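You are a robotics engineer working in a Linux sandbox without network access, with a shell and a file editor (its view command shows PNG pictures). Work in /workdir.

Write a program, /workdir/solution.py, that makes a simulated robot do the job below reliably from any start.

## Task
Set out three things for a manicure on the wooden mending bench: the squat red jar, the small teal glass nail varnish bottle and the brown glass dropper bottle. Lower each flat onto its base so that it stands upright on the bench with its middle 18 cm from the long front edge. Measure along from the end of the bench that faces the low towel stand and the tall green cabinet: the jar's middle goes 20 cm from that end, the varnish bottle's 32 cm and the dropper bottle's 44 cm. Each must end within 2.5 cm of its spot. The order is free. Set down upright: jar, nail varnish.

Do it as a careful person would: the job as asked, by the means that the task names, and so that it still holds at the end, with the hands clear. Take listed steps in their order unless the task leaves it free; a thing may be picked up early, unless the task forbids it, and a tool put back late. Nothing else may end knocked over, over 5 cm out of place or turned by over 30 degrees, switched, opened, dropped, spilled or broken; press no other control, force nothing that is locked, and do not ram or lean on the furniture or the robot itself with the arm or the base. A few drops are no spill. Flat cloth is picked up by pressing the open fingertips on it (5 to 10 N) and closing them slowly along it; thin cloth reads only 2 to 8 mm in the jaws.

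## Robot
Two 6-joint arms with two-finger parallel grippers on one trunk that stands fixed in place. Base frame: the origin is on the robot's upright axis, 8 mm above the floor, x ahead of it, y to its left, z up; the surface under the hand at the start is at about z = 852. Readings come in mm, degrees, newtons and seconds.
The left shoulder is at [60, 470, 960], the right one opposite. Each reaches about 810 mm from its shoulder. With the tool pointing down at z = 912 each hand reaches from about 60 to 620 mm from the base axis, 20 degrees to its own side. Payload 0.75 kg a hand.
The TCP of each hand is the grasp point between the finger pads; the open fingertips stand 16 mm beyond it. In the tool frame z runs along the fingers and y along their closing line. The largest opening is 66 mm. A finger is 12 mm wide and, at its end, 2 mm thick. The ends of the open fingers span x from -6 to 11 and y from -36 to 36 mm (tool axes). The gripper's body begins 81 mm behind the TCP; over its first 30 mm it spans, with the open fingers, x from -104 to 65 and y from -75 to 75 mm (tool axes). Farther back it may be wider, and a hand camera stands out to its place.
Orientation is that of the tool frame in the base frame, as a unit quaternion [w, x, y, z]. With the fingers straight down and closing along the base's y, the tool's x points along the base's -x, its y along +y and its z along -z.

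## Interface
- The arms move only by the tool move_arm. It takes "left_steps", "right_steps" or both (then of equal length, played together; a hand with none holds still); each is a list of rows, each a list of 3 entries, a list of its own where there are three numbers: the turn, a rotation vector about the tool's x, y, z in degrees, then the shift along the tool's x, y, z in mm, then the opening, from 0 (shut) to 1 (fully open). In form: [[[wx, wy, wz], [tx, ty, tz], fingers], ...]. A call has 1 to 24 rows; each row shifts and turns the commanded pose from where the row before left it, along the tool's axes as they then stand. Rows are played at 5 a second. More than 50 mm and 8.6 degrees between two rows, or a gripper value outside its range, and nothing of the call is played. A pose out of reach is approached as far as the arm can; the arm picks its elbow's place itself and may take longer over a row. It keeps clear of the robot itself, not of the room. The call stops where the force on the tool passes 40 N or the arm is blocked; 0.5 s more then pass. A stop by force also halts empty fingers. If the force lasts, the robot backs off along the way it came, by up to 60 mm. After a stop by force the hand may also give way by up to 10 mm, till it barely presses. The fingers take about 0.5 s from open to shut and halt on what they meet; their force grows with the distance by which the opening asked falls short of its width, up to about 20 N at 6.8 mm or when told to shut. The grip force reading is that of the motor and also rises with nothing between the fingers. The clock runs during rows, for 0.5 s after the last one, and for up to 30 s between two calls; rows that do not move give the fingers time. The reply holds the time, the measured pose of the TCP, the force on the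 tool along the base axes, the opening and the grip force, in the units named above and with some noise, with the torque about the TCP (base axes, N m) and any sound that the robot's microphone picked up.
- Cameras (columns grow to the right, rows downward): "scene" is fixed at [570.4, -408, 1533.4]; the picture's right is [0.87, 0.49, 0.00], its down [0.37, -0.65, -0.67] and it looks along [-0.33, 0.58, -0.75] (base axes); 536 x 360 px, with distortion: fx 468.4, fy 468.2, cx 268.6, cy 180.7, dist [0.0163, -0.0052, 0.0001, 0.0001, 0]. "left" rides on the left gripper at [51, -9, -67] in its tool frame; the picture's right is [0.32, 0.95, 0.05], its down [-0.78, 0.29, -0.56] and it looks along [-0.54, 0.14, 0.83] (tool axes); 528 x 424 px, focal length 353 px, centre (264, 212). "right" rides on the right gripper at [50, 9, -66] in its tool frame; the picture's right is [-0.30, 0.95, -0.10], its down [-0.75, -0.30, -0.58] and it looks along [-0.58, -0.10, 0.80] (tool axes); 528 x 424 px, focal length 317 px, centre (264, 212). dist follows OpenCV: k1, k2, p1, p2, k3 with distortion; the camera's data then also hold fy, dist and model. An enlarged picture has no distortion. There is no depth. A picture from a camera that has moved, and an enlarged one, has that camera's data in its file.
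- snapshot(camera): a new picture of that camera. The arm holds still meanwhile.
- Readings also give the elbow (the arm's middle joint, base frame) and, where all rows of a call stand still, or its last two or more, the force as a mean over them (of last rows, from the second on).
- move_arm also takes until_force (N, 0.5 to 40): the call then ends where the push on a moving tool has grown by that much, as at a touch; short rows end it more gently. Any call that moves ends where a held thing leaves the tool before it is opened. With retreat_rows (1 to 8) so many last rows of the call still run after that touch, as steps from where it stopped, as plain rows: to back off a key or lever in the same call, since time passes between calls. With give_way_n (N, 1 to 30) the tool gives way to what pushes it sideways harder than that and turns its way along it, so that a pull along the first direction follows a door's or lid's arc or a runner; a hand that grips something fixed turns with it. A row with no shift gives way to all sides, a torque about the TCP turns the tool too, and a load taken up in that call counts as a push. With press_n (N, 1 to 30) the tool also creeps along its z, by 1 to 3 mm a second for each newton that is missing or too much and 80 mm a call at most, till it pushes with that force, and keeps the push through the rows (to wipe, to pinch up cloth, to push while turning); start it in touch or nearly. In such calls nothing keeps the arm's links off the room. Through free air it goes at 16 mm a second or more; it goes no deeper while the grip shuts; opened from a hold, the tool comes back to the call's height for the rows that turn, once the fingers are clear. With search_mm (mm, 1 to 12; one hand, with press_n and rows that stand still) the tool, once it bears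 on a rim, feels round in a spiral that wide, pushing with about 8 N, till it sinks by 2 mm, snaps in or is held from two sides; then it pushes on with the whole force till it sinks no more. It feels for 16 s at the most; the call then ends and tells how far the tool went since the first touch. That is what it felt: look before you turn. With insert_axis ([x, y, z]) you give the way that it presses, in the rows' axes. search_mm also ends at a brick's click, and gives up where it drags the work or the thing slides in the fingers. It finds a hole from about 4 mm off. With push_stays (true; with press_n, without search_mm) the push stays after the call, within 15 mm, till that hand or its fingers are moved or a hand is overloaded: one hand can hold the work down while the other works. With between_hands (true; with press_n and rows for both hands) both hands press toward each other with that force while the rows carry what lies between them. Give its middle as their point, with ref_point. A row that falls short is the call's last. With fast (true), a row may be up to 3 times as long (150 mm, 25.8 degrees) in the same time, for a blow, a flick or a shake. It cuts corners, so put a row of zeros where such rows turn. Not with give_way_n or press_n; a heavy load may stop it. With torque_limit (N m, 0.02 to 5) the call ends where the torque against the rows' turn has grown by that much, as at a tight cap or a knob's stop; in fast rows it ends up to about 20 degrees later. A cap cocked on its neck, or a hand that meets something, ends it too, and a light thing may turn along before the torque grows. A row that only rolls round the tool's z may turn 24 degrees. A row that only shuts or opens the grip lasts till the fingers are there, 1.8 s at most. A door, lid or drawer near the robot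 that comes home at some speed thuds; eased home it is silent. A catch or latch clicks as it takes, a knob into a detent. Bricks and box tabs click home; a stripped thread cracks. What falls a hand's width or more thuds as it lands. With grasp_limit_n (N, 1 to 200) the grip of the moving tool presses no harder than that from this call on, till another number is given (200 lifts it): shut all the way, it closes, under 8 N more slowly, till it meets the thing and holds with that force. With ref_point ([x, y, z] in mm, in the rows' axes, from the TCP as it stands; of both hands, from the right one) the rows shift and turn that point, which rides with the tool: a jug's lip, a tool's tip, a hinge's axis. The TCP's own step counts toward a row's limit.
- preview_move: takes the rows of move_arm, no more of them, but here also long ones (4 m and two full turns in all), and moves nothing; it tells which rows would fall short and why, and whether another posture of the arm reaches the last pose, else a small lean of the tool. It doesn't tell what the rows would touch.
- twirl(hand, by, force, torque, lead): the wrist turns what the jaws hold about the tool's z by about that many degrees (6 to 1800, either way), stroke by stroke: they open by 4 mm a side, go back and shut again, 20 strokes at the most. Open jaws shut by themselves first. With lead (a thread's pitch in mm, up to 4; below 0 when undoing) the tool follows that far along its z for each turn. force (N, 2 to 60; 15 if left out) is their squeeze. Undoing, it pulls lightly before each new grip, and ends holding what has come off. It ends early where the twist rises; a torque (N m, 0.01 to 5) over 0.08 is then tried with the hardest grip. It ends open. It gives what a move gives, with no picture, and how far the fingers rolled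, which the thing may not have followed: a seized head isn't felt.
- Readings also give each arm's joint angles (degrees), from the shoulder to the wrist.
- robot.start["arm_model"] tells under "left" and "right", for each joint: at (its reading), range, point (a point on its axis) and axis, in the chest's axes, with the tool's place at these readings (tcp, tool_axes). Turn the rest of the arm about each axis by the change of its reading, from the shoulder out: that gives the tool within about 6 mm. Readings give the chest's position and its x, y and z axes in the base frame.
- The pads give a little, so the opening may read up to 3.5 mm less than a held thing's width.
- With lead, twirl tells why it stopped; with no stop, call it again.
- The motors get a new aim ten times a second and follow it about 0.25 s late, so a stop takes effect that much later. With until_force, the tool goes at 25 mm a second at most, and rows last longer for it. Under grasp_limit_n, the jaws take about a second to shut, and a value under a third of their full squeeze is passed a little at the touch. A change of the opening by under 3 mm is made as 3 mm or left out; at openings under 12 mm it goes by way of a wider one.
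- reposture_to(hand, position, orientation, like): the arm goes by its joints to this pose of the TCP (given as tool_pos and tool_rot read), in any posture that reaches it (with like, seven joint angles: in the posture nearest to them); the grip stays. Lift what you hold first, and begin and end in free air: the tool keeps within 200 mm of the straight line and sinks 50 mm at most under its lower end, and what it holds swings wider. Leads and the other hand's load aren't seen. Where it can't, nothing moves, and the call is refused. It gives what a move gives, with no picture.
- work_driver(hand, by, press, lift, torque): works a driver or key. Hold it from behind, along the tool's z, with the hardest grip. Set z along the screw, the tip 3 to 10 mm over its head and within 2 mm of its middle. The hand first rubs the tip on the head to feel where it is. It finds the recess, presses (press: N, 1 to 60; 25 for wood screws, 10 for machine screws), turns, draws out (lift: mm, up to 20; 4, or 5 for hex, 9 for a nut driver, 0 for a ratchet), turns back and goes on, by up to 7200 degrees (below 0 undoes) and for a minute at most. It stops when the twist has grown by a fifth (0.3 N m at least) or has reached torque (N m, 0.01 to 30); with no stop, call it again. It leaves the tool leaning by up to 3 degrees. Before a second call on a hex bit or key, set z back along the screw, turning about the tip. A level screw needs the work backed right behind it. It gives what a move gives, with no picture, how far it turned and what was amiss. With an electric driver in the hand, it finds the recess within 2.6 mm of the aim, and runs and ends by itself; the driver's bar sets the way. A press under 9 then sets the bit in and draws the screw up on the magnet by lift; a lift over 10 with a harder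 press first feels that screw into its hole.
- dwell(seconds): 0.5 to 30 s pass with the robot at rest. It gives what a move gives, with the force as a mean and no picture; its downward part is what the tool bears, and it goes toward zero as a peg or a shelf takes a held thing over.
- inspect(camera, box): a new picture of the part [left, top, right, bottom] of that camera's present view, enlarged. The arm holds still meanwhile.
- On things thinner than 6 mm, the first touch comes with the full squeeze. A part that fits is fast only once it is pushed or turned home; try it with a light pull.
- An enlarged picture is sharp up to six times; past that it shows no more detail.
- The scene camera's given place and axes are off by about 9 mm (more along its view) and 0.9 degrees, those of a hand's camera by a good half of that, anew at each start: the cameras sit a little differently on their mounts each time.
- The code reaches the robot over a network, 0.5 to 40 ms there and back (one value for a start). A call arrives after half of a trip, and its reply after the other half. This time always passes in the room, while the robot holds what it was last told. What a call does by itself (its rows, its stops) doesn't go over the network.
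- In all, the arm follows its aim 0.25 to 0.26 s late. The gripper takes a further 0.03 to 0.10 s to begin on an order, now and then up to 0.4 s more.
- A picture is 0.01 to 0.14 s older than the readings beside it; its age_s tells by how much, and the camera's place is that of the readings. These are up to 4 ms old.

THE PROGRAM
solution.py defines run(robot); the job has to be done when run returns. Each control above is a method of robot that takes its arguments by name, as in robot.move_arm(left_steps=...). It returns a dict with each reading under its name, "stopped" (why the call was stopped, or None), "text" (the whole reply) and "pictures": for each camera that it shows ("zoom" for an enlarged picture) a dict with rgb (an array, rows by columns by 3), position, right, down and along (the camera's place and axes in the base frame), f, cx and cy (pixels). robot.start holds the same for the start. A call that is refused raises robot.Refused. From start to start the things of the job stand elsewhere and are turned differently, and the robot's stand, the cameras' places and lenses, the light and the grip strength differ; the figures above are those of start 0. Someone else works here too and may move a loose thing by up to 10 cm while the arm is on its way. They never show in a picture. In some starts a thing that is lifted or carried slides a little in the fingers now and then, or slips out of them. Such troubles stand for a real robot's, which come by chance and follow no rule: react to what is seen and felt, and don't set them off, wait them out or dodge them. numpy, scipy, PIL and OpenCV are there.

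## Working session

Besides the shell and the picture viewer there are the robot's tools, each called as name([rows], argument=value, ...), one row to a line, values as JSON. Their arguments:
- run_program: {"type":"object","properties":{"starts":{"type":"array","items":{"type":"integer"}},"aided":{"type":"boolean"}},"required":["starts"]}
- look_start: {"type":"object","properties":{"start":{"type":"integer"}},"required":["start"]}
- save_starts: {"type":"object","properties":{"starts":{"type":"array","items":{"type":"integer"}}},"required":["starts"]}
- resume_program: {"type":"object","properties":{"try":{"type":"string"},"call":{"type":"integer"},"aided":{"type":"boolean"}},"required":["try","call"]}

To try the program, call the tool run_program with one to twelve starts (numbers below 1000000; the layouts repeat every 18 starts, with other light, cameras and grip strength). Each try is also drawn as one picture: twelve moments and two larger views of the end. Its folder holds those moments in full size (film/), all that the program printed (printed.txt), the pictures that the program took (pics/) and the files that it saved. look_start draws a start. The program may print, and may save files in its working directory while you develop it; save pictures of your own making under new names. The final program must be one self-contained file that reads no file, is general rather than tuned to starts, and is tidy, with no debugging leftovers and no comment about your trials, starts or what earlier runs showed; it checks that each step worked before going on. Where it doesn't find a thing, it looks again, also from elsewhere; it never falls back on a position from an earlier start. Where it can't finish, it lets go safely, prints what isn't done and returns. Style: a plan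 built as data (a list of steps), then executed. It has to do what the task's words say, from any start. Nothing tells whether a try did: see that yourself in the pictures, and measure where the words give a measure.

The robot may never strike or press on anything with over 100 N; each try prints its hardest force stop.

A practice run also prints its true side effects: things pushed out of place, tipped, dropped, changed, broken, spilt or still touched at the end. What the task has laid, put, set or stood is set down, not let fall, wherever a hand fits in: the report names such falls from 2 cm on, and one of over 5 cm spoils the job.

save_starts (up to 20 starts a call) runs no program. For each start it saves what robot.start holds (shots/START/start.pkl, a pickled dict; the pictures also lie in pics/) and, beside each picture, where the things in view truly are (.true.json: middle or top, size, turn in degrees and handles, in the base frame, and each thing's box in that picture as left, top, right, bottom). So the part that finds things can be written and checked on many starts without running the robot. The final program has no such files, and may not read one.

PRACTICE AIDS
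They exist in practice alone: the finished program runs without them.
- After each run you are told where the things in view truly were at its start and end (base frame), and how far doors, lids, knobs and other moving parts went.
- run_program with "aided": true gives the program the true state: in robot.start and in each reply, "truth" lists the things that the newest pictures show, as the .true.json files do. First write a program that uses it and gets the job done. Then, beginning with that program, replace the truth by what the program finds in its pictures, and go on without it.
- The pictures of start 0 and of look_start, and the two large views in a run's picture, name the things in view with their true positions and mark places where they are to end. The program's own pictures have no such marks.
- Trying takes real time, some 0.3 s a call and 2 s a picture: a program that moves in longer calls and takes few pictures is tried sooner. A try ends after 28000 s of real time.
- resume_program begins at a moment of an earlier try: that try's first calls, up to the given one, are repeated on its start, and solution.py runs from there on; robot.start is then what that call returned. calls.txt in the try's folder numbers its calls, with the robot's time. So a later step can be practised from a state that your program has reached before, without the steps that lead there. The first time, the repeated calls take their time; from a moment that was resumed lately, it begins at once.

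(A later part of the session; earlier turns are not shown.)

```bash
cd /workdir; cat > solution.py <<'E'
import numpy as np, pickle, time
from scipy.spatial.transform import Rotation as Rot
def quatR(q): return Rot.from_quat([q[1],q[2],q[3],q[0]]).as_matrix()
def toolR(yaw,tilt):
    return Rot.from_euler('z',yaw,degrees=True).as_matrix()@Rot.from_euler('y',-tilt,degrees=True).as_matrix()@np.diag([-1.,1,-1])
def run(robot):
    log=[('start',None,robot.start)]
    cmd={h:[np.array(robot.start[h+'_tool_pos']),quatR(robot.start[h+'_tool_rot'])] for h in('left','right')}
    def go(h,p,R,g=1,settle=1):
        p=np.array(p,float);p0,R0=cmd[h]
        w=Rot.from_matrix(R0.T@R).as_rotvec()
        n=int(max(1,np.ceil(np.linalg.norm(p-p0)/35),np.ceil(np.degrees(np.linalg.norm(w))/8)))
        rows=[];Rc=R0
        for i in range(n):
            rows.append([list(np.degrees(w/n)),list(Rc.T@(p-p0)/n),g]);Rc=Rc@Rot.from_rotvec(w/n).as_matrix()
        rows+=[[[0,0,0],[0,0,0],g]]*settle
        for k in range(0,len(rows),24):
            t=time.time();r=robot.move_arm(**{h+'_steps':rows[k:k+24]})
        cmd[h]=[p,R]
        print(h,p,'err',(np.array(r[h+'_tool_pos'])-p).round(1),np.degrees(Rot.from_matrix(quatR(r[h+'_tool_rot'])@R.T).as_rotvec()).round(1),r['stopped'],r[h+'_contact_force'],r[h+'_joint angles'],list(r['pictures']),round(time.time()-t,1),r['time'])
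        return r
    def snap(c,r):
        t=time.time();s=robot.snapshot(camera=c);log.append((c,r,s));return s
    first=True
    for p,yaw,tilt,g in [((300,-250,1130),0,-20,1),((350,-250,1130),-60,-15,1),((400,-150,1130),-90,-10,1),((350,-330,1130),50,-10,1),((380,-180,1100),45,0,1),((380,-100,1050),45,20,1),((420,-30,1000),50,25,1),((420,-30,1000),50,25,0),((350,-250,1000),35,25,1),((300,-350,1100),0,0,1)]:
        r=go('right',p,toolR(yaw,tilt),g); s=snap('right',r)
        if first: print(r['text']);print(s['text']);print(s.keys());first=False
    for p,yaw,tilt,g in [((350,150,1130),0,-20,1),((380,180,1100),-45,0,1),((380,100,1050),-45,20,1),((420,30,1000),-50,25,1),((300,400,1100),0,0,1)]:
        r=go('left',p,toolR(yaw,tilt),g); snap('left',r)
    snap('scene',r)
    s=robot.inspect(camera='scene',box=[200,150,468,330]);log.append(('zoom',r,s));print(s['text'],{k:(v if k!='rgb' else v.shape) for k,v in s['pictures']['zoom'].items()})
    pickle.dump(log,open('log.pkl','wb'))
E
```

```text
(no output)
```

run_program(starts=[0,5,10], aided=true)

```text
start 0: the program ran to its end; ended at 30 s after 32 calls; force stops 0; side effects: none; picture: runs/002_start0/film.png
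truly, at the start (base frame, mm): face scrub jar middle [432.0, 153.0, 885.0], turned 11.0 degrees; mending bench top [478.0, 829.0, 852.0], turned -85.0 degrees; nail varnish middle [498.0, 129.0, 889.0], turned -76.0 degrees; dropper bottle middle [360.0, -166.0, 897.0], turned 121.0 degrees; battery middle [596.0, -44.0, 858.0], turned -75.0 degrees; battery middle [602.0, -119.0, 858.0], turned -70.0 degrees; folded glasses middle [593.0, 217.0, 872.0], turned -80.0 degrees; bangle middle [592.0, 51.0, 857.0], turned 148.0 degrees; battery middle [635.0, -41.0, 858.0], turned -85.0 degrees; battery middle [642.0, -115.0, 858.0], turned -80.0 degrees; lint roller middle [598.0, 378.0, 877.0], turned -165.0 degrees; battery test button middle [731.0, -193.0, 875.0], slid to -0.0 (shut 0.0, open 3.0); sewing tape measure middle [535.0, 498.0, 859.0], turned -115.0 degrees
truly, at the end (base frame, mm): face scrub jar middle [432.0, 153.0, 885.0], turned 11.0 degrees; mending bench top [478.0, 829.0, 852.0], turned -85.0 degrees; nail varnish middle [498.0, 129.0, 889.0], turned -76.0 degrees; dropper bottle middle [360.0, -166.0, 897.0], turned 121.0 degrees; lint roller middle [598.0, 378.0, 877.0], turned -165.0 degrees; sewing tape measure middle [535.0, 498.0, 859.0], turned -115.0 degrees; thread spool middle [496.0, 620.0, 876.0], turned -175.0 degrees; thread spool middle [493.0, 660.0, 876.0], turned -175.0 degrees; folded glasses middle [593.0, 217.0, 872.0], turned -80.0 degrees; empty bobbin middle [556.0, 630.0, 857.0], turned -175.0 degrees; empty bobbin middle [553.0, 665.0, 857.0], turned -175.0 degrees; battery middle [602.0, -119.0, 858.0], turned -70.0 degrees
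truly, parts that move: battery test button slides from 0 (shut) to 3 (open) mm: -0 at the start, -0 to -0 on the way, -0 at the end; ultrasonic cleaner button slides from 0 (shut) to 3 (open) mm: -0 at the start, -0 to -0 on the way, -0 at the end; battery charger front contact spring slides from 0 (shut) to 4 (open) mm: -0 at the start, -0 to -0 on the way, -0 at the end; battery tester front contact spring slides from 0 (shut) to 4 (open) mm: -0 at the start, -0 to -0 on the way, -0 at the end
 allow a turn about the tool's z of: [130.0, -210.0]
chest position: [0.0, 0.0, 960.0]
chest axes: [[1.0, 0.0, 0.0], [0.0, 1.0, 0.0], [0.0, 0.0, 1.0]]
taken
dict_keys(['stopped', 'text', 'taken', 'truth', 'pictures'])
right [ 350. -250. 1130.] err [ 2.8  0.8 -4.8] [0.2 0.9 0.4] None [16.5, 9.4, 10.9] [28.6, 2.6, 0.0, 75.7, 16.0, 102.4, 91.7] [] 3.2 4.4
right [ 400. -150. 1130.] err [-1.9 -5.9  3.8] [ 0.4 -0.   0.3] None [-16.6, -14.9, -14.7] [39.4, 19.8, 0.0, 49.0, 8.3, 104.3, 131.6] [] 1.9 6.0
right [ 350. -330. 1130.] err [ 2.8  0.7 -4.8] [0.2 1.1 0.1] None [15.6, 8.3, 10.3] [27.5, 1.3, 0.0, 76.6, -3.3, 112.2, -23.6] [] 5.4 10.4
right [ 380. -180. 1100.] err [-2.9 -5.1  2. ] [0.2 0.2 0.1] None [-15.0, -13.8, -11.3] [41.8, 14.7, 0.0, 62.4, 0.3, 102.9, -3.2] [] 2.1 12.2
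right [ 380. -100. 1050.] err [  3.1   2.5 -10.3] [-0.8  1.   0. ] None [14.7, 17.2, 5.5] [49.6, 13.8, 0.0, 77.8, -1.5, 69.8, 4.9] [] 1.6 13.6
right [ 420.  -30. 1000.] err [-1.9 -2.9  0.2] [-0.   0.1  0.1] None [-13.9, -16.6, -3.4] [50.8, 25.3, 0.0, 69.4, -0.3, 60.5, 0.8] [] 1.7 15.0
right [ 420.  -30. 1000.] err [-1.8 -2.6  0.3] [0. 0. 0.] None [-13.1, -16.5, -4.9] [50.8, 25.3, 0.0, 69.4, -0.3, 60.4, 0.8] [] 1.5 16.4
right [ 350. -250. 1000.] err [ 1.1  2.5 -3.7] [-0.1  0.6  0.2] None [11.0, 10.0, 3.7] [37.9, -11.8, 0.0, 118.8, -1.2, 48.6, 3.3] [] 2.9 18.6
right [ 300. -350. 1100.] err [ 0.2  1.  -6.3] [0.2 0.9 0.3] None [-0.6, 0.7, -10.2] [26.4, -16.3, 0.0, 100.8, 0.6, 96.3, 26.1] [] 2.4 20.6
left [ 350.  150. 1130.] err [-4.9  2.8 -6.3] [-0.4 -2.5 -0.1] None [-20.5, 18.1, -16.1] [42.4, 27.5, 0.0, 39.8, 14.7, 124.7, 49.4] [] 1.5 21.8
left [ 380.  180. 1100.] err [  0.1  -1.4 -14.6] [ 0.7 -0.9 -0. ] None [14.2, -13.9, 8.7] [42.9, 15.3, 0.0, 64.9, -1.2, 99.6, -2.4] [] 2.7 24.0
left [ 380.  100. 1050.] err [  1.8  -0.1 -14.4] [ 0.9 -1.1  0.1] None [11.4, -13.7, 6.0] [50.2, 12.5, 0.0, 80.7, -3.3, 67.0, 5.7] [] 1.7 25.4
left [ 420.   30. 1000.] err [ 0.6  4.4 -5. ] [ 0.3 -1.6  0.2] None [-12.9, 16.0, -4.1] [51.0, 24.9, 0.0, 71.2, -2.1, 58.1, 1.6] [] 1.6 26.8
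left [ 300.  400. 1100.] err [  0.3  -0.4 -11.3] [-0.7 -1.9  0.2] None [11.2, -4.2, 4.6] [16.2, -21.7, 0.0, 106.4, 0.1, 93.2, 16.4] [] 4.0 30.0
1.99 times; it has an f, cx and cy of its own {'position': array([ 570.4, -408. , 1533.4]), 'right': array([0.8692, 0.4944, 0.    ]), 'down': array([ 0.3691, -0.649 , -0.6653]), 'along': array([-0.3289,  0.5783, -0.7466]), 'f': 930.7, 'cx': 138.5, 'cy': 61.0, 'age_s': 0.071, 'rgb': (357, 536, 3)}

start 5: the program ran to its end; ended at 30 s after 32 calls; force stops 0; side effects: none; picture: runs/002_start5/film.png
truly, at the start (base frame, mm): face scrub jar middle [479.0, 40.0, 885.0], turned -58.0 degrees; mending bench top [579.0, 698.0, 853.0], turned -83.0 degrees; nail varnish middle [538.0, 242.0, 891.0], turned -138.0 degrees; dropper bottle middle [466.0, -237.0, 899.0], turned 180.0 degrees
truly, at the end (base frame, mm): face scrub jar middle [479.0, 40.0, 885.0], turned -58.0 degrees; mending bench top [579.0, 698.0, 853.0], turned -83.0 degrees; nail varnish middle [538.0, 242.0, 891.0], turned -138.0 degrees; dropper bottle middle [466.0, -237.0, 899.0], turned 180.0 degrees; thread spool middle [602.0, 489.0, 878.0], turned -173.0 degrees; thread spool middle [598.0, 529.0, 878.0], turned -173.0 degrees; sewing tape measure middle [644.0, 369.0, 861.0], turned -113.0 degrees; empty bobbin middle [661.0, 501.0, 859.0], turned -173.0 degrees
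truly, parts that move: top right bench drawer slides from 0 (shut) to 408 (open) mm: 0 at the start, 0 to 0 on the way, 0 at the end
ow a turn about the tool's z of: [130.0, -210.0]
chest position: [0.0, 0.2, 959.9]
chest axes: [[1.0, 0.0, 0.0], [0.0, 1.0, 0.0], [0.0, 0.0, 1.0]]
taken
dict_keys(['stopped', 'text', 'taken', 'truth', 'pictures'])
right [ 350. -250. 1130.] err [ 2.9  1.6 -4.7] [0.1 0.9 0.2] None [13.6, 8.6, 10.0] [28.8, 2.6, 0.0, 75.7, 15.9, 102.3, 91.9] [] 3.1 3.8
right [ 400. -150. 1130.] err [-0.7 -2.1  2.7] [ 0.5  0.1 -0.1] None [-17.5, -14.9, -16.1] [39.7, 20.7, 0.0, 47.8, 8.3, 104.6, 132.4] [] 2.0 5.3
right [ 350. -330. 1130.] err [ 3.8  2.  -4.9] [ 0.   0.9 -0.2] None [13.7, 8.5, 9.2] [27.8, 1.6, 0.0, 76.3, -3.6, 112.2, -23.2] [] 5.5 9.7
right [ 380. -180. 1100.] err [-0.1 -3.   2. ] [ 0.2  0.2 -0.1] None [-13.8, -12.1, -10.5] [41.7, 15.6, 0.0, 61.2, 0.3, 103.3, -3.1] [] 2.2 11.5
right [ 380. -100. 1050.] err [ 2.2  1.2 -9.3] [-0.9  1.1 -0.3] None [12.6, 12.4, 5.4] [49.6, 13.6, 0.0, 77.9, -1.5, 70.1, 5.1] [] 1.7 12.9
right [ 420.  -30. 1000.] err [-0.9 -2.6  0.7] [-0.3  0.3 -0.1] None [-12.6, -16.8, -4.1] [50.8, 25.7, 0.0, 68.5, -0.4, 61.2, 1.1] [] 1.6 14.3
right [ 420.  -30. 1000.] err [-0.5 -1.8  1.3] [-0.   0.  -0.2] None [-7.4, -8.8, -1.2] [50.8, 25.7, 0.0, 68.5, -0.5, 61.0, 1.1] [] 1.7 15.7
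right [ 350. -250. 1000.] err [ 0.6  3.  -3.5] [-0.3  0.6  0.3] None [10.7, 10.0, 3.4] [38.0, -11.8, 0.0, 118.7, -1.2, 48.7, 3.3] [] 2.8 17.9
right [ 300. -350. 1100.] err [ 0.2  1.  -5.2] [0.  0.8 0.5] None [-2.1, 0.3, -10.6] [26.5, -16.3, 0.0, 100.5, 0.3, 96.5, 26.0] [] 2.4 20.0
left [ 350.  150. 1130.] err [-8.5 -2.5 -3.7] [-0.8 -2.2  0. ] None [-18.0, 14.2, -14.2] [43.0, 28.1, 0.0, 38.4, 15.5, 125.2, 50.6] [] 2.0 21.6
left [ 380.  180. 1100.] err [ -5.2  -6.1 -14.9] [ 0.3 -0.7  0.1] None [14.2, -13.8, 7.9] [43.6, 15.1, 0.0, 65.2, -0.8, 99.4, -1.4] [] 2.5 23.8
left [ 380.  100. 1050.] err [ -2.6  -5.  -15.5] [ 0.6 -0.7  0. ] None [12.1, -13.7, 4.6] [50.9, 12.6, 0.0, 80.7, -3.1, 66.8, 6.5] [] 1.7 25.1
left [ 420.   30. 1000.] err [-3.7 -1.  -1.4] [-0.3 -1.5  0.3] None [-10.1, 13.2, -2.1] [51.7, 24.9, 0.0, 70.7, -2.1, 58.3, 2.5] [] 1.6 26.5
left [ 300.  400. 1100.] err [ -3.7  -4.2 -12. ] [-1.  -1.6  0. ] None [9.6, -4.4, 5.2] [17.0, -22.0, 0.0, 106.8, 0.5, 93.4, 17.0] [] 3.7 29.7
1.99 times; it has an f, cx and cy of its own {'position': array([ 893.7, -847.5, 1598.3]), 'right': array([0.8646, 0.5024, 0.    ]), 'down': array([ 0.2767, -0.4761, -0.8347]), 'along': array([-0.4194,  0.7217, -0.5507]), 'f': 979.1, 'cx': 165.2, 'cy': 65.1, 'age_s': 0.021, 'rgb': (357, 536, 3)}

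start 10: the program ran to its end; ended at 30 s after 32 calls; force stops 0; side effects: none; picture: runs/002_start10/film.png
truly, at the start (base frame, mm): face scrub jar middle [289.0, 114.0, 890.0], turned -44.0 degrees; nail varnish middle [409.0, 223.0, 892.0], turned -179.0 degrees; dropper bottle middle [369.0, -48.0, 903.0], turned 25.0 degrees; battery middle [576.0, -74.0, 864.0], turned -79.0 degrees; battery middle [577.0, -149.0, 864.0], turned -74.0 degrees; folded glasses middle [590.0, 187.0, 878.0], turned -84.0 degrees; battery middle [616.0, -73.0, 864.0], turned -89.0 degrees; bangle middle [599.0, 36.0, 863.0], turned -139.0 degrees; battery middle [617.0, -148.0, 864.0], turned -84.0 degrees; lint roller middle [606.0, 347.0, 883.0], turned -169.0 degrees
truly, at the end (base frame, mm): face scrub jar middle [289.0, 114.0, 890.0], turned -44.0 degrees; nail varnish middle [409.0, 223.0, 892.0], turned -179.0 degrees; dropper bottle middle [369.0, -48.0, 903.0], turned 25.0 degrees; lint roller middle [606.0, 347.0, 883.0], turned -169.0 degrees; sewing tape measure middle [550.0, 472.0, 865.0], turned -119.0 degrees; thread spool middle [520.0, 595.0, 882.0], turned -179.0 degrees; thread spool middle [519.0, 635.0, 882.0], turned -179.0 degrees; battery middle [577.0, -149.0, 864.0], turned -74.0 degrees; empty bobbin middle [580.0, 602.0, 863.0], turned -179.0 degrees; empty bobbin middle [579.0, 637.0, 863.0], turned -179.0 degrees; battery middle [617.0, -148.0, 864.0], turned -84.0 degrees
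truly, parts that move: battery test button slides from 0 (shut) to 3 (open) mm: -0 at the start, -0 to -0 on the way, -0 at the end; battery tester front contact spring slides from 0 (shut) to 4 (open) mm: -0 at the start, -0 to -0 on the way, -0 at the end; ultrasonic cleaner button slides from 0 (shut) to 3 (open) mm: -0 at the start, -0 to -0 on the way, -0 at the end; battery charger front contact spring slides from 0 (shut) to 4 (open) mm: -0 at the start, -0 to -0 on the way, -0 at the end; battery charger middle contact spring slides from 0 (shut) to 4 (open) mm: -0 at the start, -0 to -0 on the way, -0 at the end
 a turn about the tool's z of: [130.0, -210.0]
chest position: [-0.2, -0.0, 959.9]
chest axes: [[1.0, 0.0, 0.0], [0.0, 1.0, 0.0], [0.0, 0.0, 1.0]]
taken
dict_keys(['stopped', 'text', 'taken', 'truth', 'pictures'])
right [ 350. -250. 1130.] err [ 3.   1.9 -4.8] [0.2 1.3 0.3] None [16.1, 9.7, 10.5] [28.6, 2.9, 0.0, 75.4, 16.2, 102.7, 91.8] [] 3.1 4.4
right [ 400. -150. 1130.] err [-0.6 -3.5  3.5] [0.9 0.1 0.3] None [-17.9, -15.2, -16.2] [39.4, 20.3, 0.0, 48.4, 8.8, 104.3, 131.7] [] 2.0 6.0
right [ 350. -330. 1130.] err [ 3.   1.6 -4.4] [0.2 1.2 0.1] None [16.0, 9.6, 11.0] [27.6, 1.6, 0.0, 76.2, -3.3, 112.5, -23.5] [] 4.9 10.4
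right [ 380. -180. 1100.] err [-0.8 -4.5  3.2] [ 0.1  0.3 -0.1] None [-14.1, -13.9, -9.2] [41.7, 15.3, 0.0, 61.3, 0.3, 103.5, -3.2] [] 2.0 12.2
right [ 380. -100. 1050.] err [  2.6   0.7 -10.9] [-0.9  1.2 -0. ] None [15.2, 15.6, 6.9] [49.4, 13.6, 0.0, 78.2, -1.3, 69.8, 4.7] [] 1.7 13.6
right [ 420.  -30. 1000.] err [ 0.1 -4.2  2.6] [-0.1  0.2 -0.2] None [-12.6, -16.3, -3.9] [50.5, 25.5, 0.0, 68.6, -0.2, 61.4, 0.8] [] 1.5 15.0
right [ 420.  -30. 1000.] err [ 0.6 -2.3  3.6] [0.4 0.1 0.2] None [-13.2, -16.6, -6.5] [50.5, 25.5, 0.0, 68.5, 0.1, 60.8, 0.4] [] 1.4 16.4
right [ 350. -250. 1000.] err [ 0.7  1.3 -4.6] [-0.1  0.9  0.1] None [10.3, 9.9, 1.9] [37.6, -11.9, 0.0, 119.0, -0.8, 48.7, 3.0] [] 2.5 18.6
right [ 300. -350. 1100.] err [ 0.  -0.4 -5.8] [0.2 0.9 0.5] None [-1.6, 1.1, -8.5] [26.0, -16.4, 0.0, 100.8, 0.7, 96.4, 25.6] [] 2.2 20.6
left [ 350.  150. 1130.] err [-8.2 -0.5 -4.1] [-0.5 -2.2  0.4] None [-19.2, 16.7, -15.2] [42.8, 27.6, 0.0, 39.2, 15.3, 125.0, 50.6] [] 1.8 22.0
left [ 380.  180. 1100.] err [ -4.8  -4.6 -12.6] [ 0.5 -0.5  0.1] None [15.1, -15.7, 10.1] [43.4, 15.3, 0.0, 64.5, -0.7, 100.3, -1.6] [] 2.4 24.2
left [ 380.  100. 1050.] err [ -4.2  -2.7 -14.2] [ 0.9 -0.7 -0.1] None [12.9, -14.7, 5.7] [51.0, 12.3, 0.0, 81.0, -3.4, 67.2, 6.5] [] 1.6 25.6
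left [ 420.   30. 1000.] err [-4.4 -0.4 -1.6] [ 0.3 -1.3  0.4] None [-11.0, 15.1, -4.4] [51.8, 25.1, 0.0, 70.3, -2.4, 59.2, 2.7] [] 1.6 27.0
left [ 300.  400. 1100.] err [ -4.9  -4.8 -10.5] [-0.6 -1.7  0.2] None [10.3, -3.9, 4.8] [17.6, -22.1, 0.0, 106.6, 0.1, 93.8, 17.7] [] 3.9 30.2
1.96 times; it has an f, cx and cy of its own {'position': array([ 700.2,  196.8, 1613.6]), 'right': array([-0.4265,  0.9045,  0.    ]), 'down': array([ 0.7203,  0.3397, -0.6048]), 'along': array([-0.547 , -0.2579, -0.7964]), 'f': 853.1, 'cx': 140.4, 'cy': 63.7, 'age_s': 0.062, 'rgb': (357, 536, 3)}
```

```bash
cd /workdir; ls runs/002_start0 runs/002_start0/pics; head -32 runs/002_start0/printed.txt; cat > dev.py <<'E'
import numpy as np, cv2, pickle, json
from scipy.spatial.transform import Rotation as Rot
def proj(p,X):
    X=np.atleast_2d(X)-p['position']; x=X@p['right']/(X@p['along']); y=X@p['down']/(X@p['along'])
    if 'dist' in p:
        k1,k2,p1,p2,k3=p['dist']; r=x*x+y*y; s=1+k1*r+k2*r*r
        x,y=x*s+2*p1*x*y+p2*(r+2*x*x),y*s+p1*(r+2*y*y)+2*p2*x*y
    return np.c_[x*p['f']+p['cx'],y*p.get('fy',p['f'])+p['cy']]
def montage(ims,n,name,scale=1):
    h=max(i.shape[0] for i in ims);w=max(i.shape[1] for i in ims)
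    out=np.zeros((h*((len(ims)+n-1)//n),w*n,3),np.uint8)
    for k,i in enumerate(ims):
        if i.ndim==2:i=np.dstack([i]*3)
        out[k//n*h:k//n*h+i.shape[0],k%n*w:k%n*w+i.shape[1]]=i
    if scale!=1: out=cv2.resize(out,None,fx=scale,fy=scale,interpolation=cv2.INTER_AREA)
    cv2.imwrite(name,out[...,::-1])
E
python3 -c "
from dev import *
log=pickle.load(open('runs/002_start10/log.pkl','rb'))
ims=[]
for c,r,s in log[1:13]:
    p=s['pictures'][c]; im=p['rgb'].copy()
    for t in s['truth']:
        if 'box' in t: print(t['name'],t['box']) if len(ims)==0 else 0
        if 'centre' in t:
            u=proj(p,t['centre'])[0]; cv2.circle(im,tuple(int(v) for v in u),3,(0,255,255),-1)
    ims.append(im)
print(log[1][2]['truth'])
montage(ims,4,'pics/a.png',0.8)
"
```

```text
runs/002_start0:
calls.txt
film
film.png
log.pkl
pics
printed.txt
solution.py

runs/002_start0/pics:
000_left.json
000_left.png
000_right.json
000_right.png
000_scene.json
000_scene.png
002_right.json
002_right.png
004_right.json
004_right.png
007_right.json
007_right.png
009_right.json
009_right.png
012_right.json
012_right.png
014_right.json
014_right.png
016_right.json
016_right.png
018_right.json
018_right.png
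021_right.json
021_right.png
023_right.json
023_right.png
025_left.json
025_left.png
028_left.json
028_left.png
030_left.json
030_left.png
032_left.json
032_left.png
035_left.json
035_left.png
036_scene.json
036_scene.png
037_zoom.json
037_zoom.png
right [ 300. -250. 1130.] err [ 3.7  2.1 -5.7] [0.  0.5 0.1] None [10.6, 7.9, 3.8] [35.4, 6.0, 0.0, 72.7, 13.2, 117.8, 39.7] [] 2.8 2.0
time: 2.0
left_tool_pos: [313.4, 165.0, 1054.5]
left_tool_rot: [-0.005, 0.0, 1.0, 0.005]
left_contact_force: [-2.6, 2.9, -2.4]
left_torque: [-0.17, -0.31, -0.02]
left_gripper_width: 65.9
left_finger_force: 0.1
left_joint angles: [50.2, 7.8, 0.0, 81.2, 0.1, 91.8, 50.2]
left_elbow: [124.0, 393.0, 1248.9]
right_tool_pos: [303.7, -247.9, 1124.3]
right_tool_rot: [-0.178, -0.001, 0.984, 0.0]
right_contact_force: [10.6, 7.9, 3.8]
right_torque: [0.12, -0.36, -0.11]
right_gripper_width: 65.9
right_finger_force: 0.0
right_joint angles: [35.4, 6.0, 0.0, 72.7, 13.2, 117.8, 39.7]
right_elbow: [134.2, -418.0, 1252.0]
right joints allow a turn about the tool's z of: [130.0, -210.0]
chest position: [0.0, 0.0, 960.0]
chest axes: [[1.0, 0.0, 0.0], [0.0, 1.0, 0.0], [0.0, 0.0, 1.0]]
taken
dict_keys(['stopped', 'text', 'taken', 'truth', 'pictures'])
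right [ 350. -250. 1130.] err [ 2.8  0.8 -4.8] [0.2 0.9 0.4] None [16.5, 9.4, 10.9] [28.6, 2.6, 0.0, 75.7, 16.0, 102.4, 91.7] [] 3.2 4.4
right [ 400. -150. 1130.] err [-1.9 -5.9  3.8] [ 0.4 -0.   0.3] None [-16.6, -14.9, -14.7] [39.4, 19.8, 0.0, 49.0, 8.3, 104.3, 131.6] [] 1.9 6.0
right [ 350. -330. 1130.] err [ 2.8  0.7 -4.8] [0.2 1.1 0.1] None [15.6, 8.3, 10.3] [27.5, 1.3, 0.0, 76.6, -3.3, 112.2, -23.6] [] 5.4 10.4
right [ 380. -180. 1100.] err [-2.9 -5.1  2. ] [0.2 0.2 0.1] None [-15.0, -13.8, -11.3] [41.8, 14.7, 0.0, 62.4, 0.3, 102.9, -3.2] [] 2.1 12.2
right [ 380. -100. 1050.] err [  3.1   2.5 -10.3] [-0.8  1.   0. ] None [14.7, 17.2, 5.5] [49.6, 13.8, 0.0, 77.8, -1.5, 69.8, 4.9] [] 1.6 13.6
right [ 420.  -30. 1000.] err [-1.9 -2.9  0.2] [-0.   0.1  0.1] None [-13.9, -16.6, -3.4] [50.8, 25.3, 0.0, 69.4, -0.3, 60.5, 0.8] [] 1.7 15.0
right [ 420.  -30. 1000.] err [-1.8 -2.6  0.3] [0. 0. 0.] None [-13.1, -16.5, -4.9] [50.8, 25.3, 0.0, 69.4, -0.3, 60.4, 0.8] [] 1.5 16.4
right [ 350. -250. 1000.] err [ 1.1  2.5 -3.7] [-0.1  0.6  0.2] None [11.0, 10.0, 3.7] [37.9, -11.8, 0.0, 118.8, -1.2, 48.6, 3.3] [] 2.9 18.6
right [ 300. -350. 1100.] err [ 0.2  1.  -6.3] [0.2 0.9 0.3] None [-0.6, 0.7, -10.2] [26.4, -16.3, 0.0, 100.8, 0.6, 96.3, 26.1] [] 2.4 20.6
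[{'name': 'face scrub jar', 'centre': [289.0, 114.0, 890.0], 'size': [56.0, 56.0, 65.0], 'yaw': -44.0, 'tilt': 0, 'foot_top_z': [857.0, 922.0]}, {'name': 'nail varnish', 'centre': [409.0, 223.0, 892.0], 'size': [29.0, 29.0, 70.0], 'yaw': -179.0, 'tilt': 0, 'foot_top_z': [857.0, 927.0]}, {'name': 'dropper bottle', 'centre': [369.0, -48.0, 903.0], 'size': [32.0, 32.0, 92.0], 'yaw': 25.0, 'tilt': 0, 'foot_top_z': [857.0, 949.0]}, {'name': 'folded glasses', 'centre': [590.0, 187.0, 878.0], 'size': [138.0, 50.0, 41.0], 'yaw': -84.0, 'tilt': 0, 'foot_top_z': [857.0, 899.0]}, {'name': 'battery', 'centre': [577.0, -149.0, 864.0], 'size': [50.0, 13.0, 13.0], 'yaw': -74.0, 'tilt': 0, 'foot_top_z': [857.0, 870.0]}, {'name': 'bangle', 'centre': [599.0, 36.0, 863.0], 'size': [68.0, 65.0, 12.0], 'yaw': -139.0, 'tilt': 0, 'foot_top_z': [857.0, 869.0]}, {'name': 'battery', 'centre': [576.0, -74.0, 864.0], 'size': [50.0, 13.0, 13.0], 'yaw': -79.0, 'tilt': 0, 'foot_top_z': [857.0, 870.0]}, {'name': 'battery', 'centre': [617.0, -148.0, 864.0], 'size': [50.0, 13.0, 13.0], 'yaw': -84.0, 'tilt': 0, 'foot_top_z': [857.0, 870.0]}, {'name': 'lint roller', 'centre': [606.0, 347.0, 883.0], 'size': [217.0, 51.0, 51.0], 'yaw': -169.0, 'tilt': 0, 'foot_top_z': [857.0, 909.0], 'handles': [[661.0, 358.0, 883.0]]}, {'name': 'battery', 'centre': [616.0, -73.0, 864.0], 'size': [50.0, 13.0, 13.0], 'yaw': -89.0, 'tilt': 0, 'foot_top_z': [857.0, 870.0]}]
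```

View /workdir/pics/a.png

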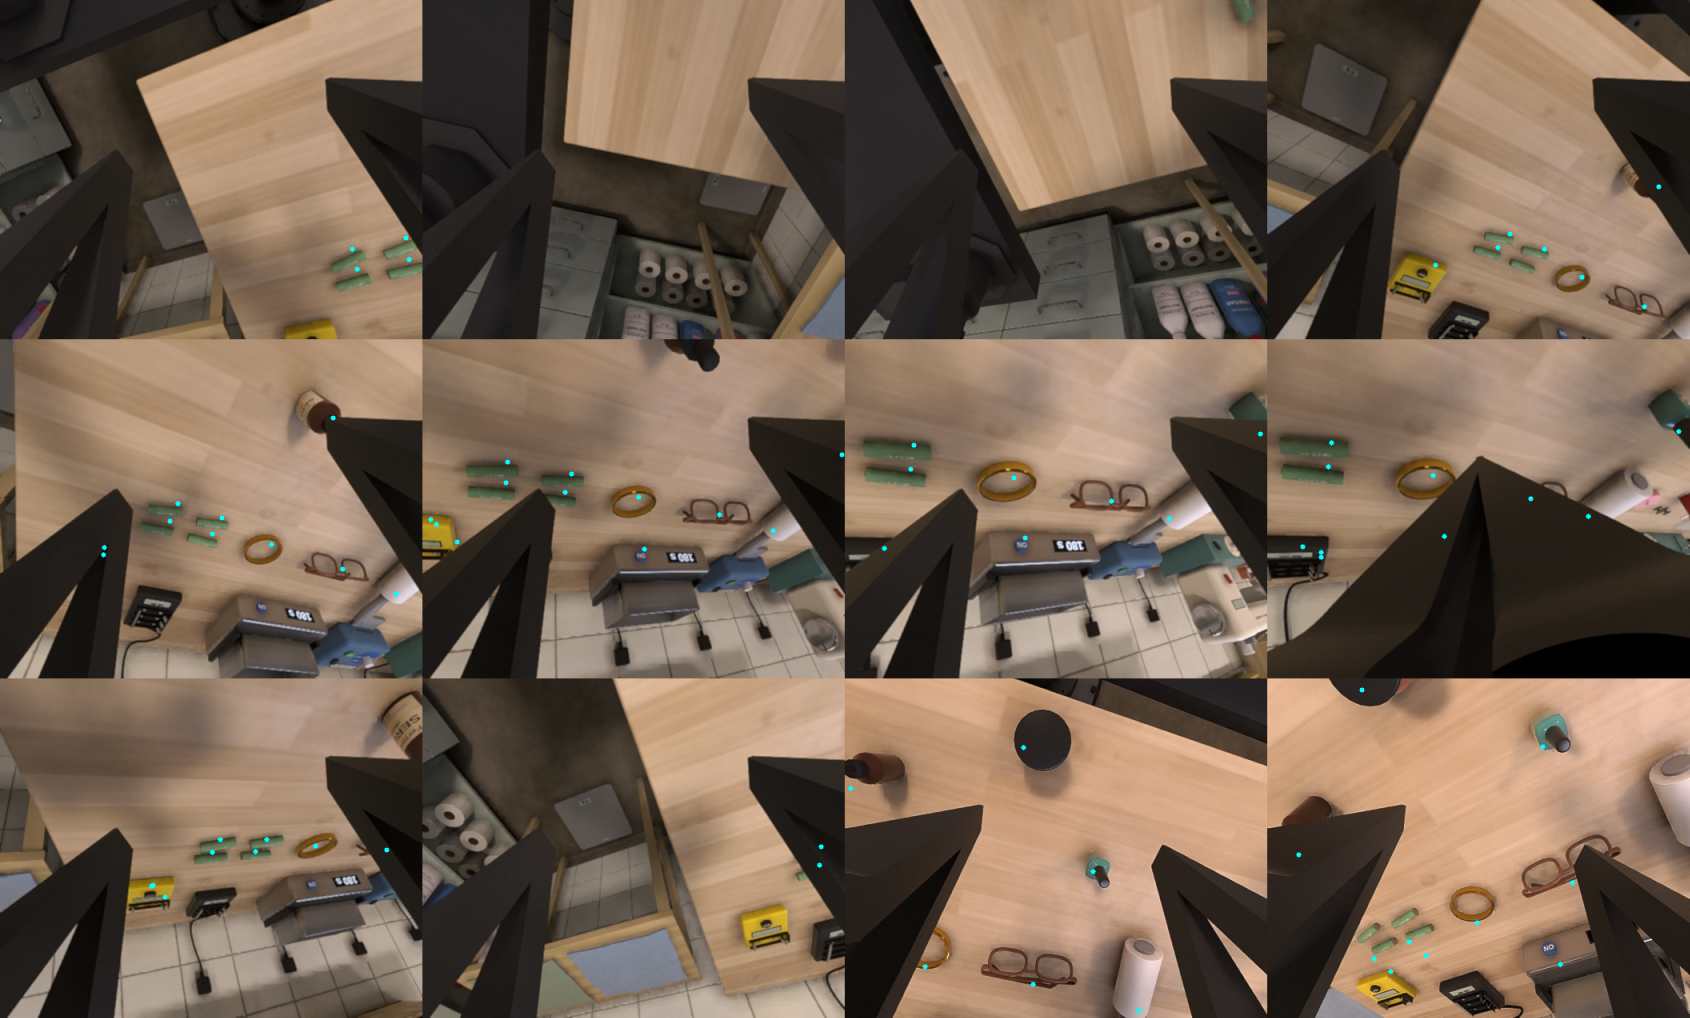

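```bash
cd /workdir; cat > truth.py <<'E'
import json,pickle,numpy as np,glob
NAMES={'jar':'face scrub jar','varnish':'nail varnish','dropper':'dropper bottle'}
def things(i):
    L=[]
    for c in ['scene','left','right']:
        for t in json.load(open(f'/workdir/shots/{i}/pics/000_{c}.true.json'))['things']:
            if not any(t['name']==o['name'] and t.get('centre')==o.get('centre') for o in L): L.append(t)
    return L
def truth(i): return {t['name']:t for t in things(i)}
def axes(yaw):
    a=np.radians(yaw); return np.array([-np.sin(a),np.cos(a)]),np.array([np.cos(a),np.sin(a)])
def bench(i):
    T=truth(i); b=T.get('mending bench'); z=T['dropper bottle']['foot_top_z'][0]+.5
    if b:
        yaw=b['yaw']+90;u,n=axes(yaw); return np.array(b['top'][:2])-u*1150-n*300,yaw,z
    l=T['lint roller']; yaw=(l['yaw']+170+180)%360-180;u,n=axes(yaw)
    return np.array(l['centre'][:2])-u*690-n*380,yaw,z
if __name__=='__main__':
  for i in range(18):
    c,yaw,z=bench(i);u,n=axes(yaw)
    s=''
    for t in things(i):
        if t['name'] in('lint roller','bangle','folded glasses','battery test button'): d=np.array(t['centre'][:2])-c; s+=f" {t['name'][:7]}({d@u:.0f},{d@n:.0f})"
    print(i,c.round(),yaw,z,s)
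    T=truth(i);s=''
    for k,a in zip(NAMES,(200,320,440)):
        p=np.array(T[NAMES[k]]['centre'][:2]);g=c+u*a+n*180;d=p-c
        f=lambda q:'L%d R%d'%(np.linalg.norm(q-[60,470]),np.linalg.norm(q-[60,-470]))
        s+=f'  {k}({d@u:.0f},{d@n:.0f}) {f(p)} -> {f(g)} |'
    print('  ',s)
E
python3 truth.py
python3 -c "
from dev import *
from truth import *
ims=[]
for st in (0,5,10):
  log=pickle.load(open(f'runs/002_start{st}/log.pkl','rb'))
  T=truth(st)
  for c,r,s in log[1:]:
    p=s['pictures'][c]
    for n in NAMES.values():
        X=np.array(T[n]['centre']);u=proj(p,X)[0];d=(X-p['position'])@p['along']
        if 40<u[0]<490 and 30<u[1]<250 and 0<d and p['f']/d>1.3:
            k=200/(150*p['f']/d)
            ims.append(cv2.warpAffine(p['rgb'],np.array([[k,0,100-k*u[0]],[0,k,100-k*u[1]]]),(200,200),flags=cv2.INTER_CUBIC))
montage(ims[:32],8,'pics/a.png')
"
```

```text
0 [ 279. -343.] 5.0 851.5  folded (530,361) bangle(365,346) lint ro(690,380) battery(110,463)
     jar(481,195) L488 R725 -> L709 R512 |  varnish(451,259) L555 R742 -> L605 R592 |  dropper(169,96) L703 R427 -> L508 R683 |
1 [ 214. -384.] -2.0 868.5  bangle(399,331) folded (529,361) lint ro(690,380)
     jar(299,126) L631 R478 -> L743 R440 |  varnish(637,121) L370 R777 -> L641 R527 |  dropper(273,44) L618 R413 -> L546 R625 |
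2 [ 192. -384.] 0.0 863.5  folded (530,362) bangle(400,333) lint ro(690,380)
     jar(444,218) L539 R635 -> L724 R423 |  varnish(682,144) L325 R816 -> L618 R512 |  dropper(359,110) L550 R506 -> L518 R611 |
3 [ 240. -325.] 2.0 853.5  folded (531,359) bangle(372,390) lint ro(690,380)
     jar(456,170) L471 R692 -> L686 R498 |  varnish(540,166) L411 R764 -> L584 R586 |  dropper(373,172) L536 R624 -> L490 R684 |
4 [ 217. -393.] 0.0 858.5  bangle(400,333) folded (531,362) lint ro(691,382)
     jar(332,136) L606 R503 -> L743 R436 |  varnish(469,219) L544 R662 -> L639 R520 |  dropper(130,178) L805 R393 -> L540 R617 |
5 [ 421. -480.] 7.0 853.5 
     jar(509,121) L600 R660 -> L893 R556 |  varnish(702,204) L529 R857 -> L789 R599 |  dropper(236,74) L815 R468 -> L691 R661 |
6 [ 219. -426.] -5.0 861.5  bangle(371,356)
     jar(480,219) L605 R654 -> L796 R421 |  varnish(592,114) L453 R702 -> L697 R504 |  dropper(276,164) L724 R460 -> L605 R599 |
7 [ 232. -399.] 1.0 861.5  folded (530,359) bangle(401,329) lint ro(690,380)
     jar(531,67) L407 R646 -> L751 R443 |  varnish(478,230) L552 R679 -> L646 R525 |  dropper(308,67) L606 R447 -> L547 R619 |
8 [ 222. -330.] 1.0 853.5  bangle(399,332) folded (529,361) battery(110,466) lint ro(690,380)
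     jar(341,146) L546 R570 -> L685 R482 |  varnish(499,250) L500 R759 -> L583 R572 |  dropper(169,59) L666 R378 -> L488 R672 |
9 [ 260. -327.] 3.0 860.5 
     jar(377,249) L592 R683 -> L694 R509 |  varnish(529,205) L456 R779 -> L592 R595 |  dropper(131,105) L725 R408 -> L498 R690 |
10 [ 238. -350.] 1.0 857.5  folded (530,361) bangle(379,368) lint ro(690,380)
     jar(463,59) L423 R627 -> L711 R480 |  varnish(569,181) L427 R775 -> L608 R566 |  dropper(299,136) L603 R523 -> L514 R663 |
11 [ 244. -349.] 0.0 851.5  bangle(400,325) folded (530,356) lint ro(690,377)
     jar(256,106) L633 R475 -> L718 R485 |  varnish(510,289) L564 R788 -> L617 R571 |  dropper(272,214) L676 R559 -> L525 R668 |Traceback (most recent call last):
  File "/workdir/truth.py", line 20, in <module>
    c,yaw,z=bench(i);u,n=axes(yaw)
            ~~~~~^^^
  File "/workdir/truth.py", line 16, in bench
    l=T['lint roller']; yaw=(l['yaw']+170+180)%360-180;u,n=axes(yaw)
      ~^^^^^^^^^^^^^^^
KeyError: 'lint roller'
```

View /workdir/pics/a.png

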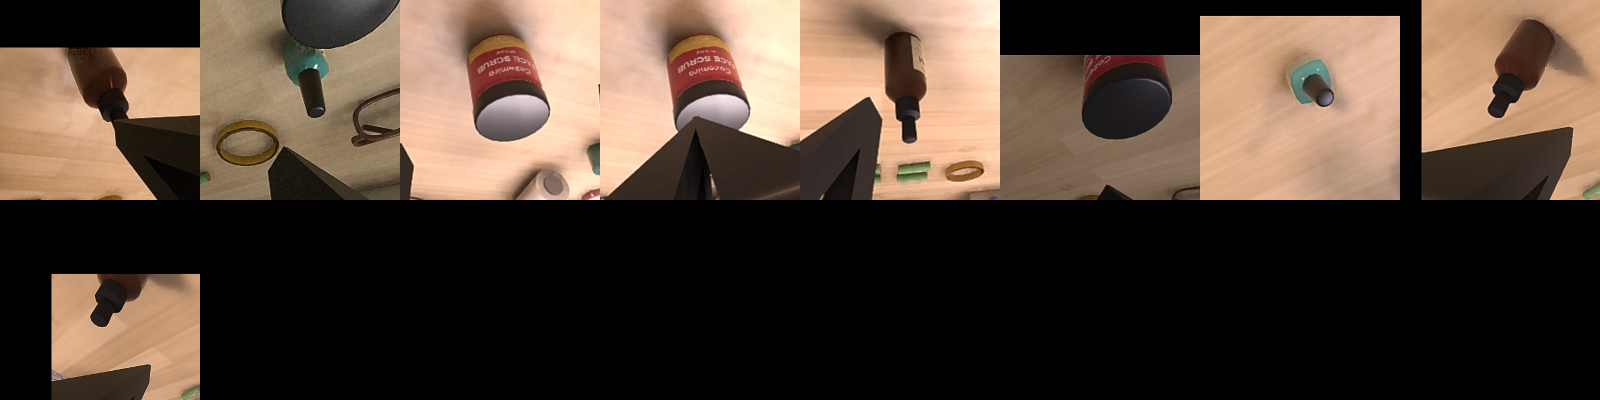

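```bash
cd /workdir; python3 - <<'E'
s=open('truth.py').read()
s=s.replace("    l=T['lint roller'];","""    if 'lint roller' not in T:
        l=T['folded glasses']; yaw=l['yaw']+85;u,n=axes(yaw); return np.array(l['centre'][:2])-u*530-n*361,yaw,z
    l=T['lint roller'];""")
open('truth.py','w').write(s)
s=open('solution.py').read()
s=s[:s.index("    first=True")].replace("        print(h,p,'err'","        if r['stopped'] or np.linalg.norm(np.array(r[h+'_tool_pos'])-p)>25: print(h,p,'err'")
s+='''
    T={t['name']:t for t in robot.start['truth']}
    for p,yaw,tilt in [((330,-280,1160),0,-18),((400,-200,1150),-70,-12),((370,-150,1130),60,-12),((360,-370,1170),85,-25)]:
        r=go('right',p,toolR(yaw,tilt)); s=snap('right',r)
    for p,yaw,tilt in [((340,140,1120),0,-15),((370,150,1130),-70,-12),((370,330,1170),-80,-20)]:
        r=go('left',p,toolR(yaw,tilt)); snap('left',r)
    sc=snap('scene',r)['pictures']['scene']
    for n in ['face scrub jar','nail varnish','dropper bottle']:
        X=np.array(T[n]['centre'])-sc['position'];u=np.array([X@sc['right'],X@sc['down']])/(X@sc['along'])*sc['f']+[sc['cx'],sc['cy']]
        u=np.clip(u,[60,40],[476,320])
        s=robot.inspect(camera='scene',box=[int(u[0]-60),int(u[1]-40),int(u[0]+60),int(u[1]+40)]);log.append(('zoom',r,s))
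    for n in ['face scrub jar','nail varnish','dropper bottle']:
        X=np.array(T[n]['centre']);X[2]=T[n]['foot_top_z'][0]+45
        h='left' if X[1]>0 else 'right'; sg=1 if h=='left' else -1
        d=X[:2]-[60,470*sg];yaw=np.degrees(np.arctan2(d[1],d[0]));tilt=np.clip((np.linalg.norm(d)-500)/4,0,35)
        R=toolR(yaw,tilt)
        for up,back in((150,40),(75,25)):
            r=go(h,X+[0,0,up]-R[:,2]*back,R);snap(h,r)
        go(h,(370,330*sg,1150),toolR(-40*sg,0))
    pickle.dump(log,open('log.pkl','wb'))
'''
open('solution.py','w').write(s)
E
python3 truth.py | tail -12
```

```text
12 [ 191. -321.] -5.0 868.5  bangle(400,331) folded (530,361)
     jar(316,223) L624 R585 -> L689 R467 |  varnish(451,194) L510 R686 -> L593 R565 |  dropper(192,71) L643 R400 -> L506 R670 |
13 [ 215. -338.] -6.0 850.5  folded (529,356) bangle(400,326) lint ro(690,378)
     jar(491,50) L414 R666 -> L721 R472 |  varnish(583,270) L548 R837 -> L627 R566 |  dropper(315,65) L562 R505 -> L544 R669 |
14 [ 214. -342.] -2.0 860.5  bangle(400,331) folded (530,361) lint ro(690,380)
     jar(333,98) L550 R527 -> L706 R468 |  varnish(539,79) L373 R710 -> L606 R560 |  dropper(276,201) L655 R538 -> L515 R661 |
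15 [ 291. -477.] 5.0 853.5  folded (530,363) bangle(373,329) lint ro(690,383)
     jar(447,169) L606 R579 -> L830 R444 |  varnish(660,194) L456 R762 -> L722 R503 |  dropper(246,48) L743 R354 -> L617 R581 |
16 [ 230. -355.] -1.0 856.5  folded (530,361) lint ro(690,380) bangle(401,398)
     jar(398,229) L592 R651 -> L721 R471 |  varnish(580,101) L374 R747 -> L620 R559 |  dropper(272,182) L660 R524 -> L528 R657 |
17 [ 222. -348.] -4.0 857.5  bangle(401,331) folded (530,361) battery(110,462)
     jar(376,167) L576 R601 -> L723 R471 |  varnish(483,290) L601 R759 -> L627 R562 |  dropper(244,52) L622 R429 -> L539 R663 |
```

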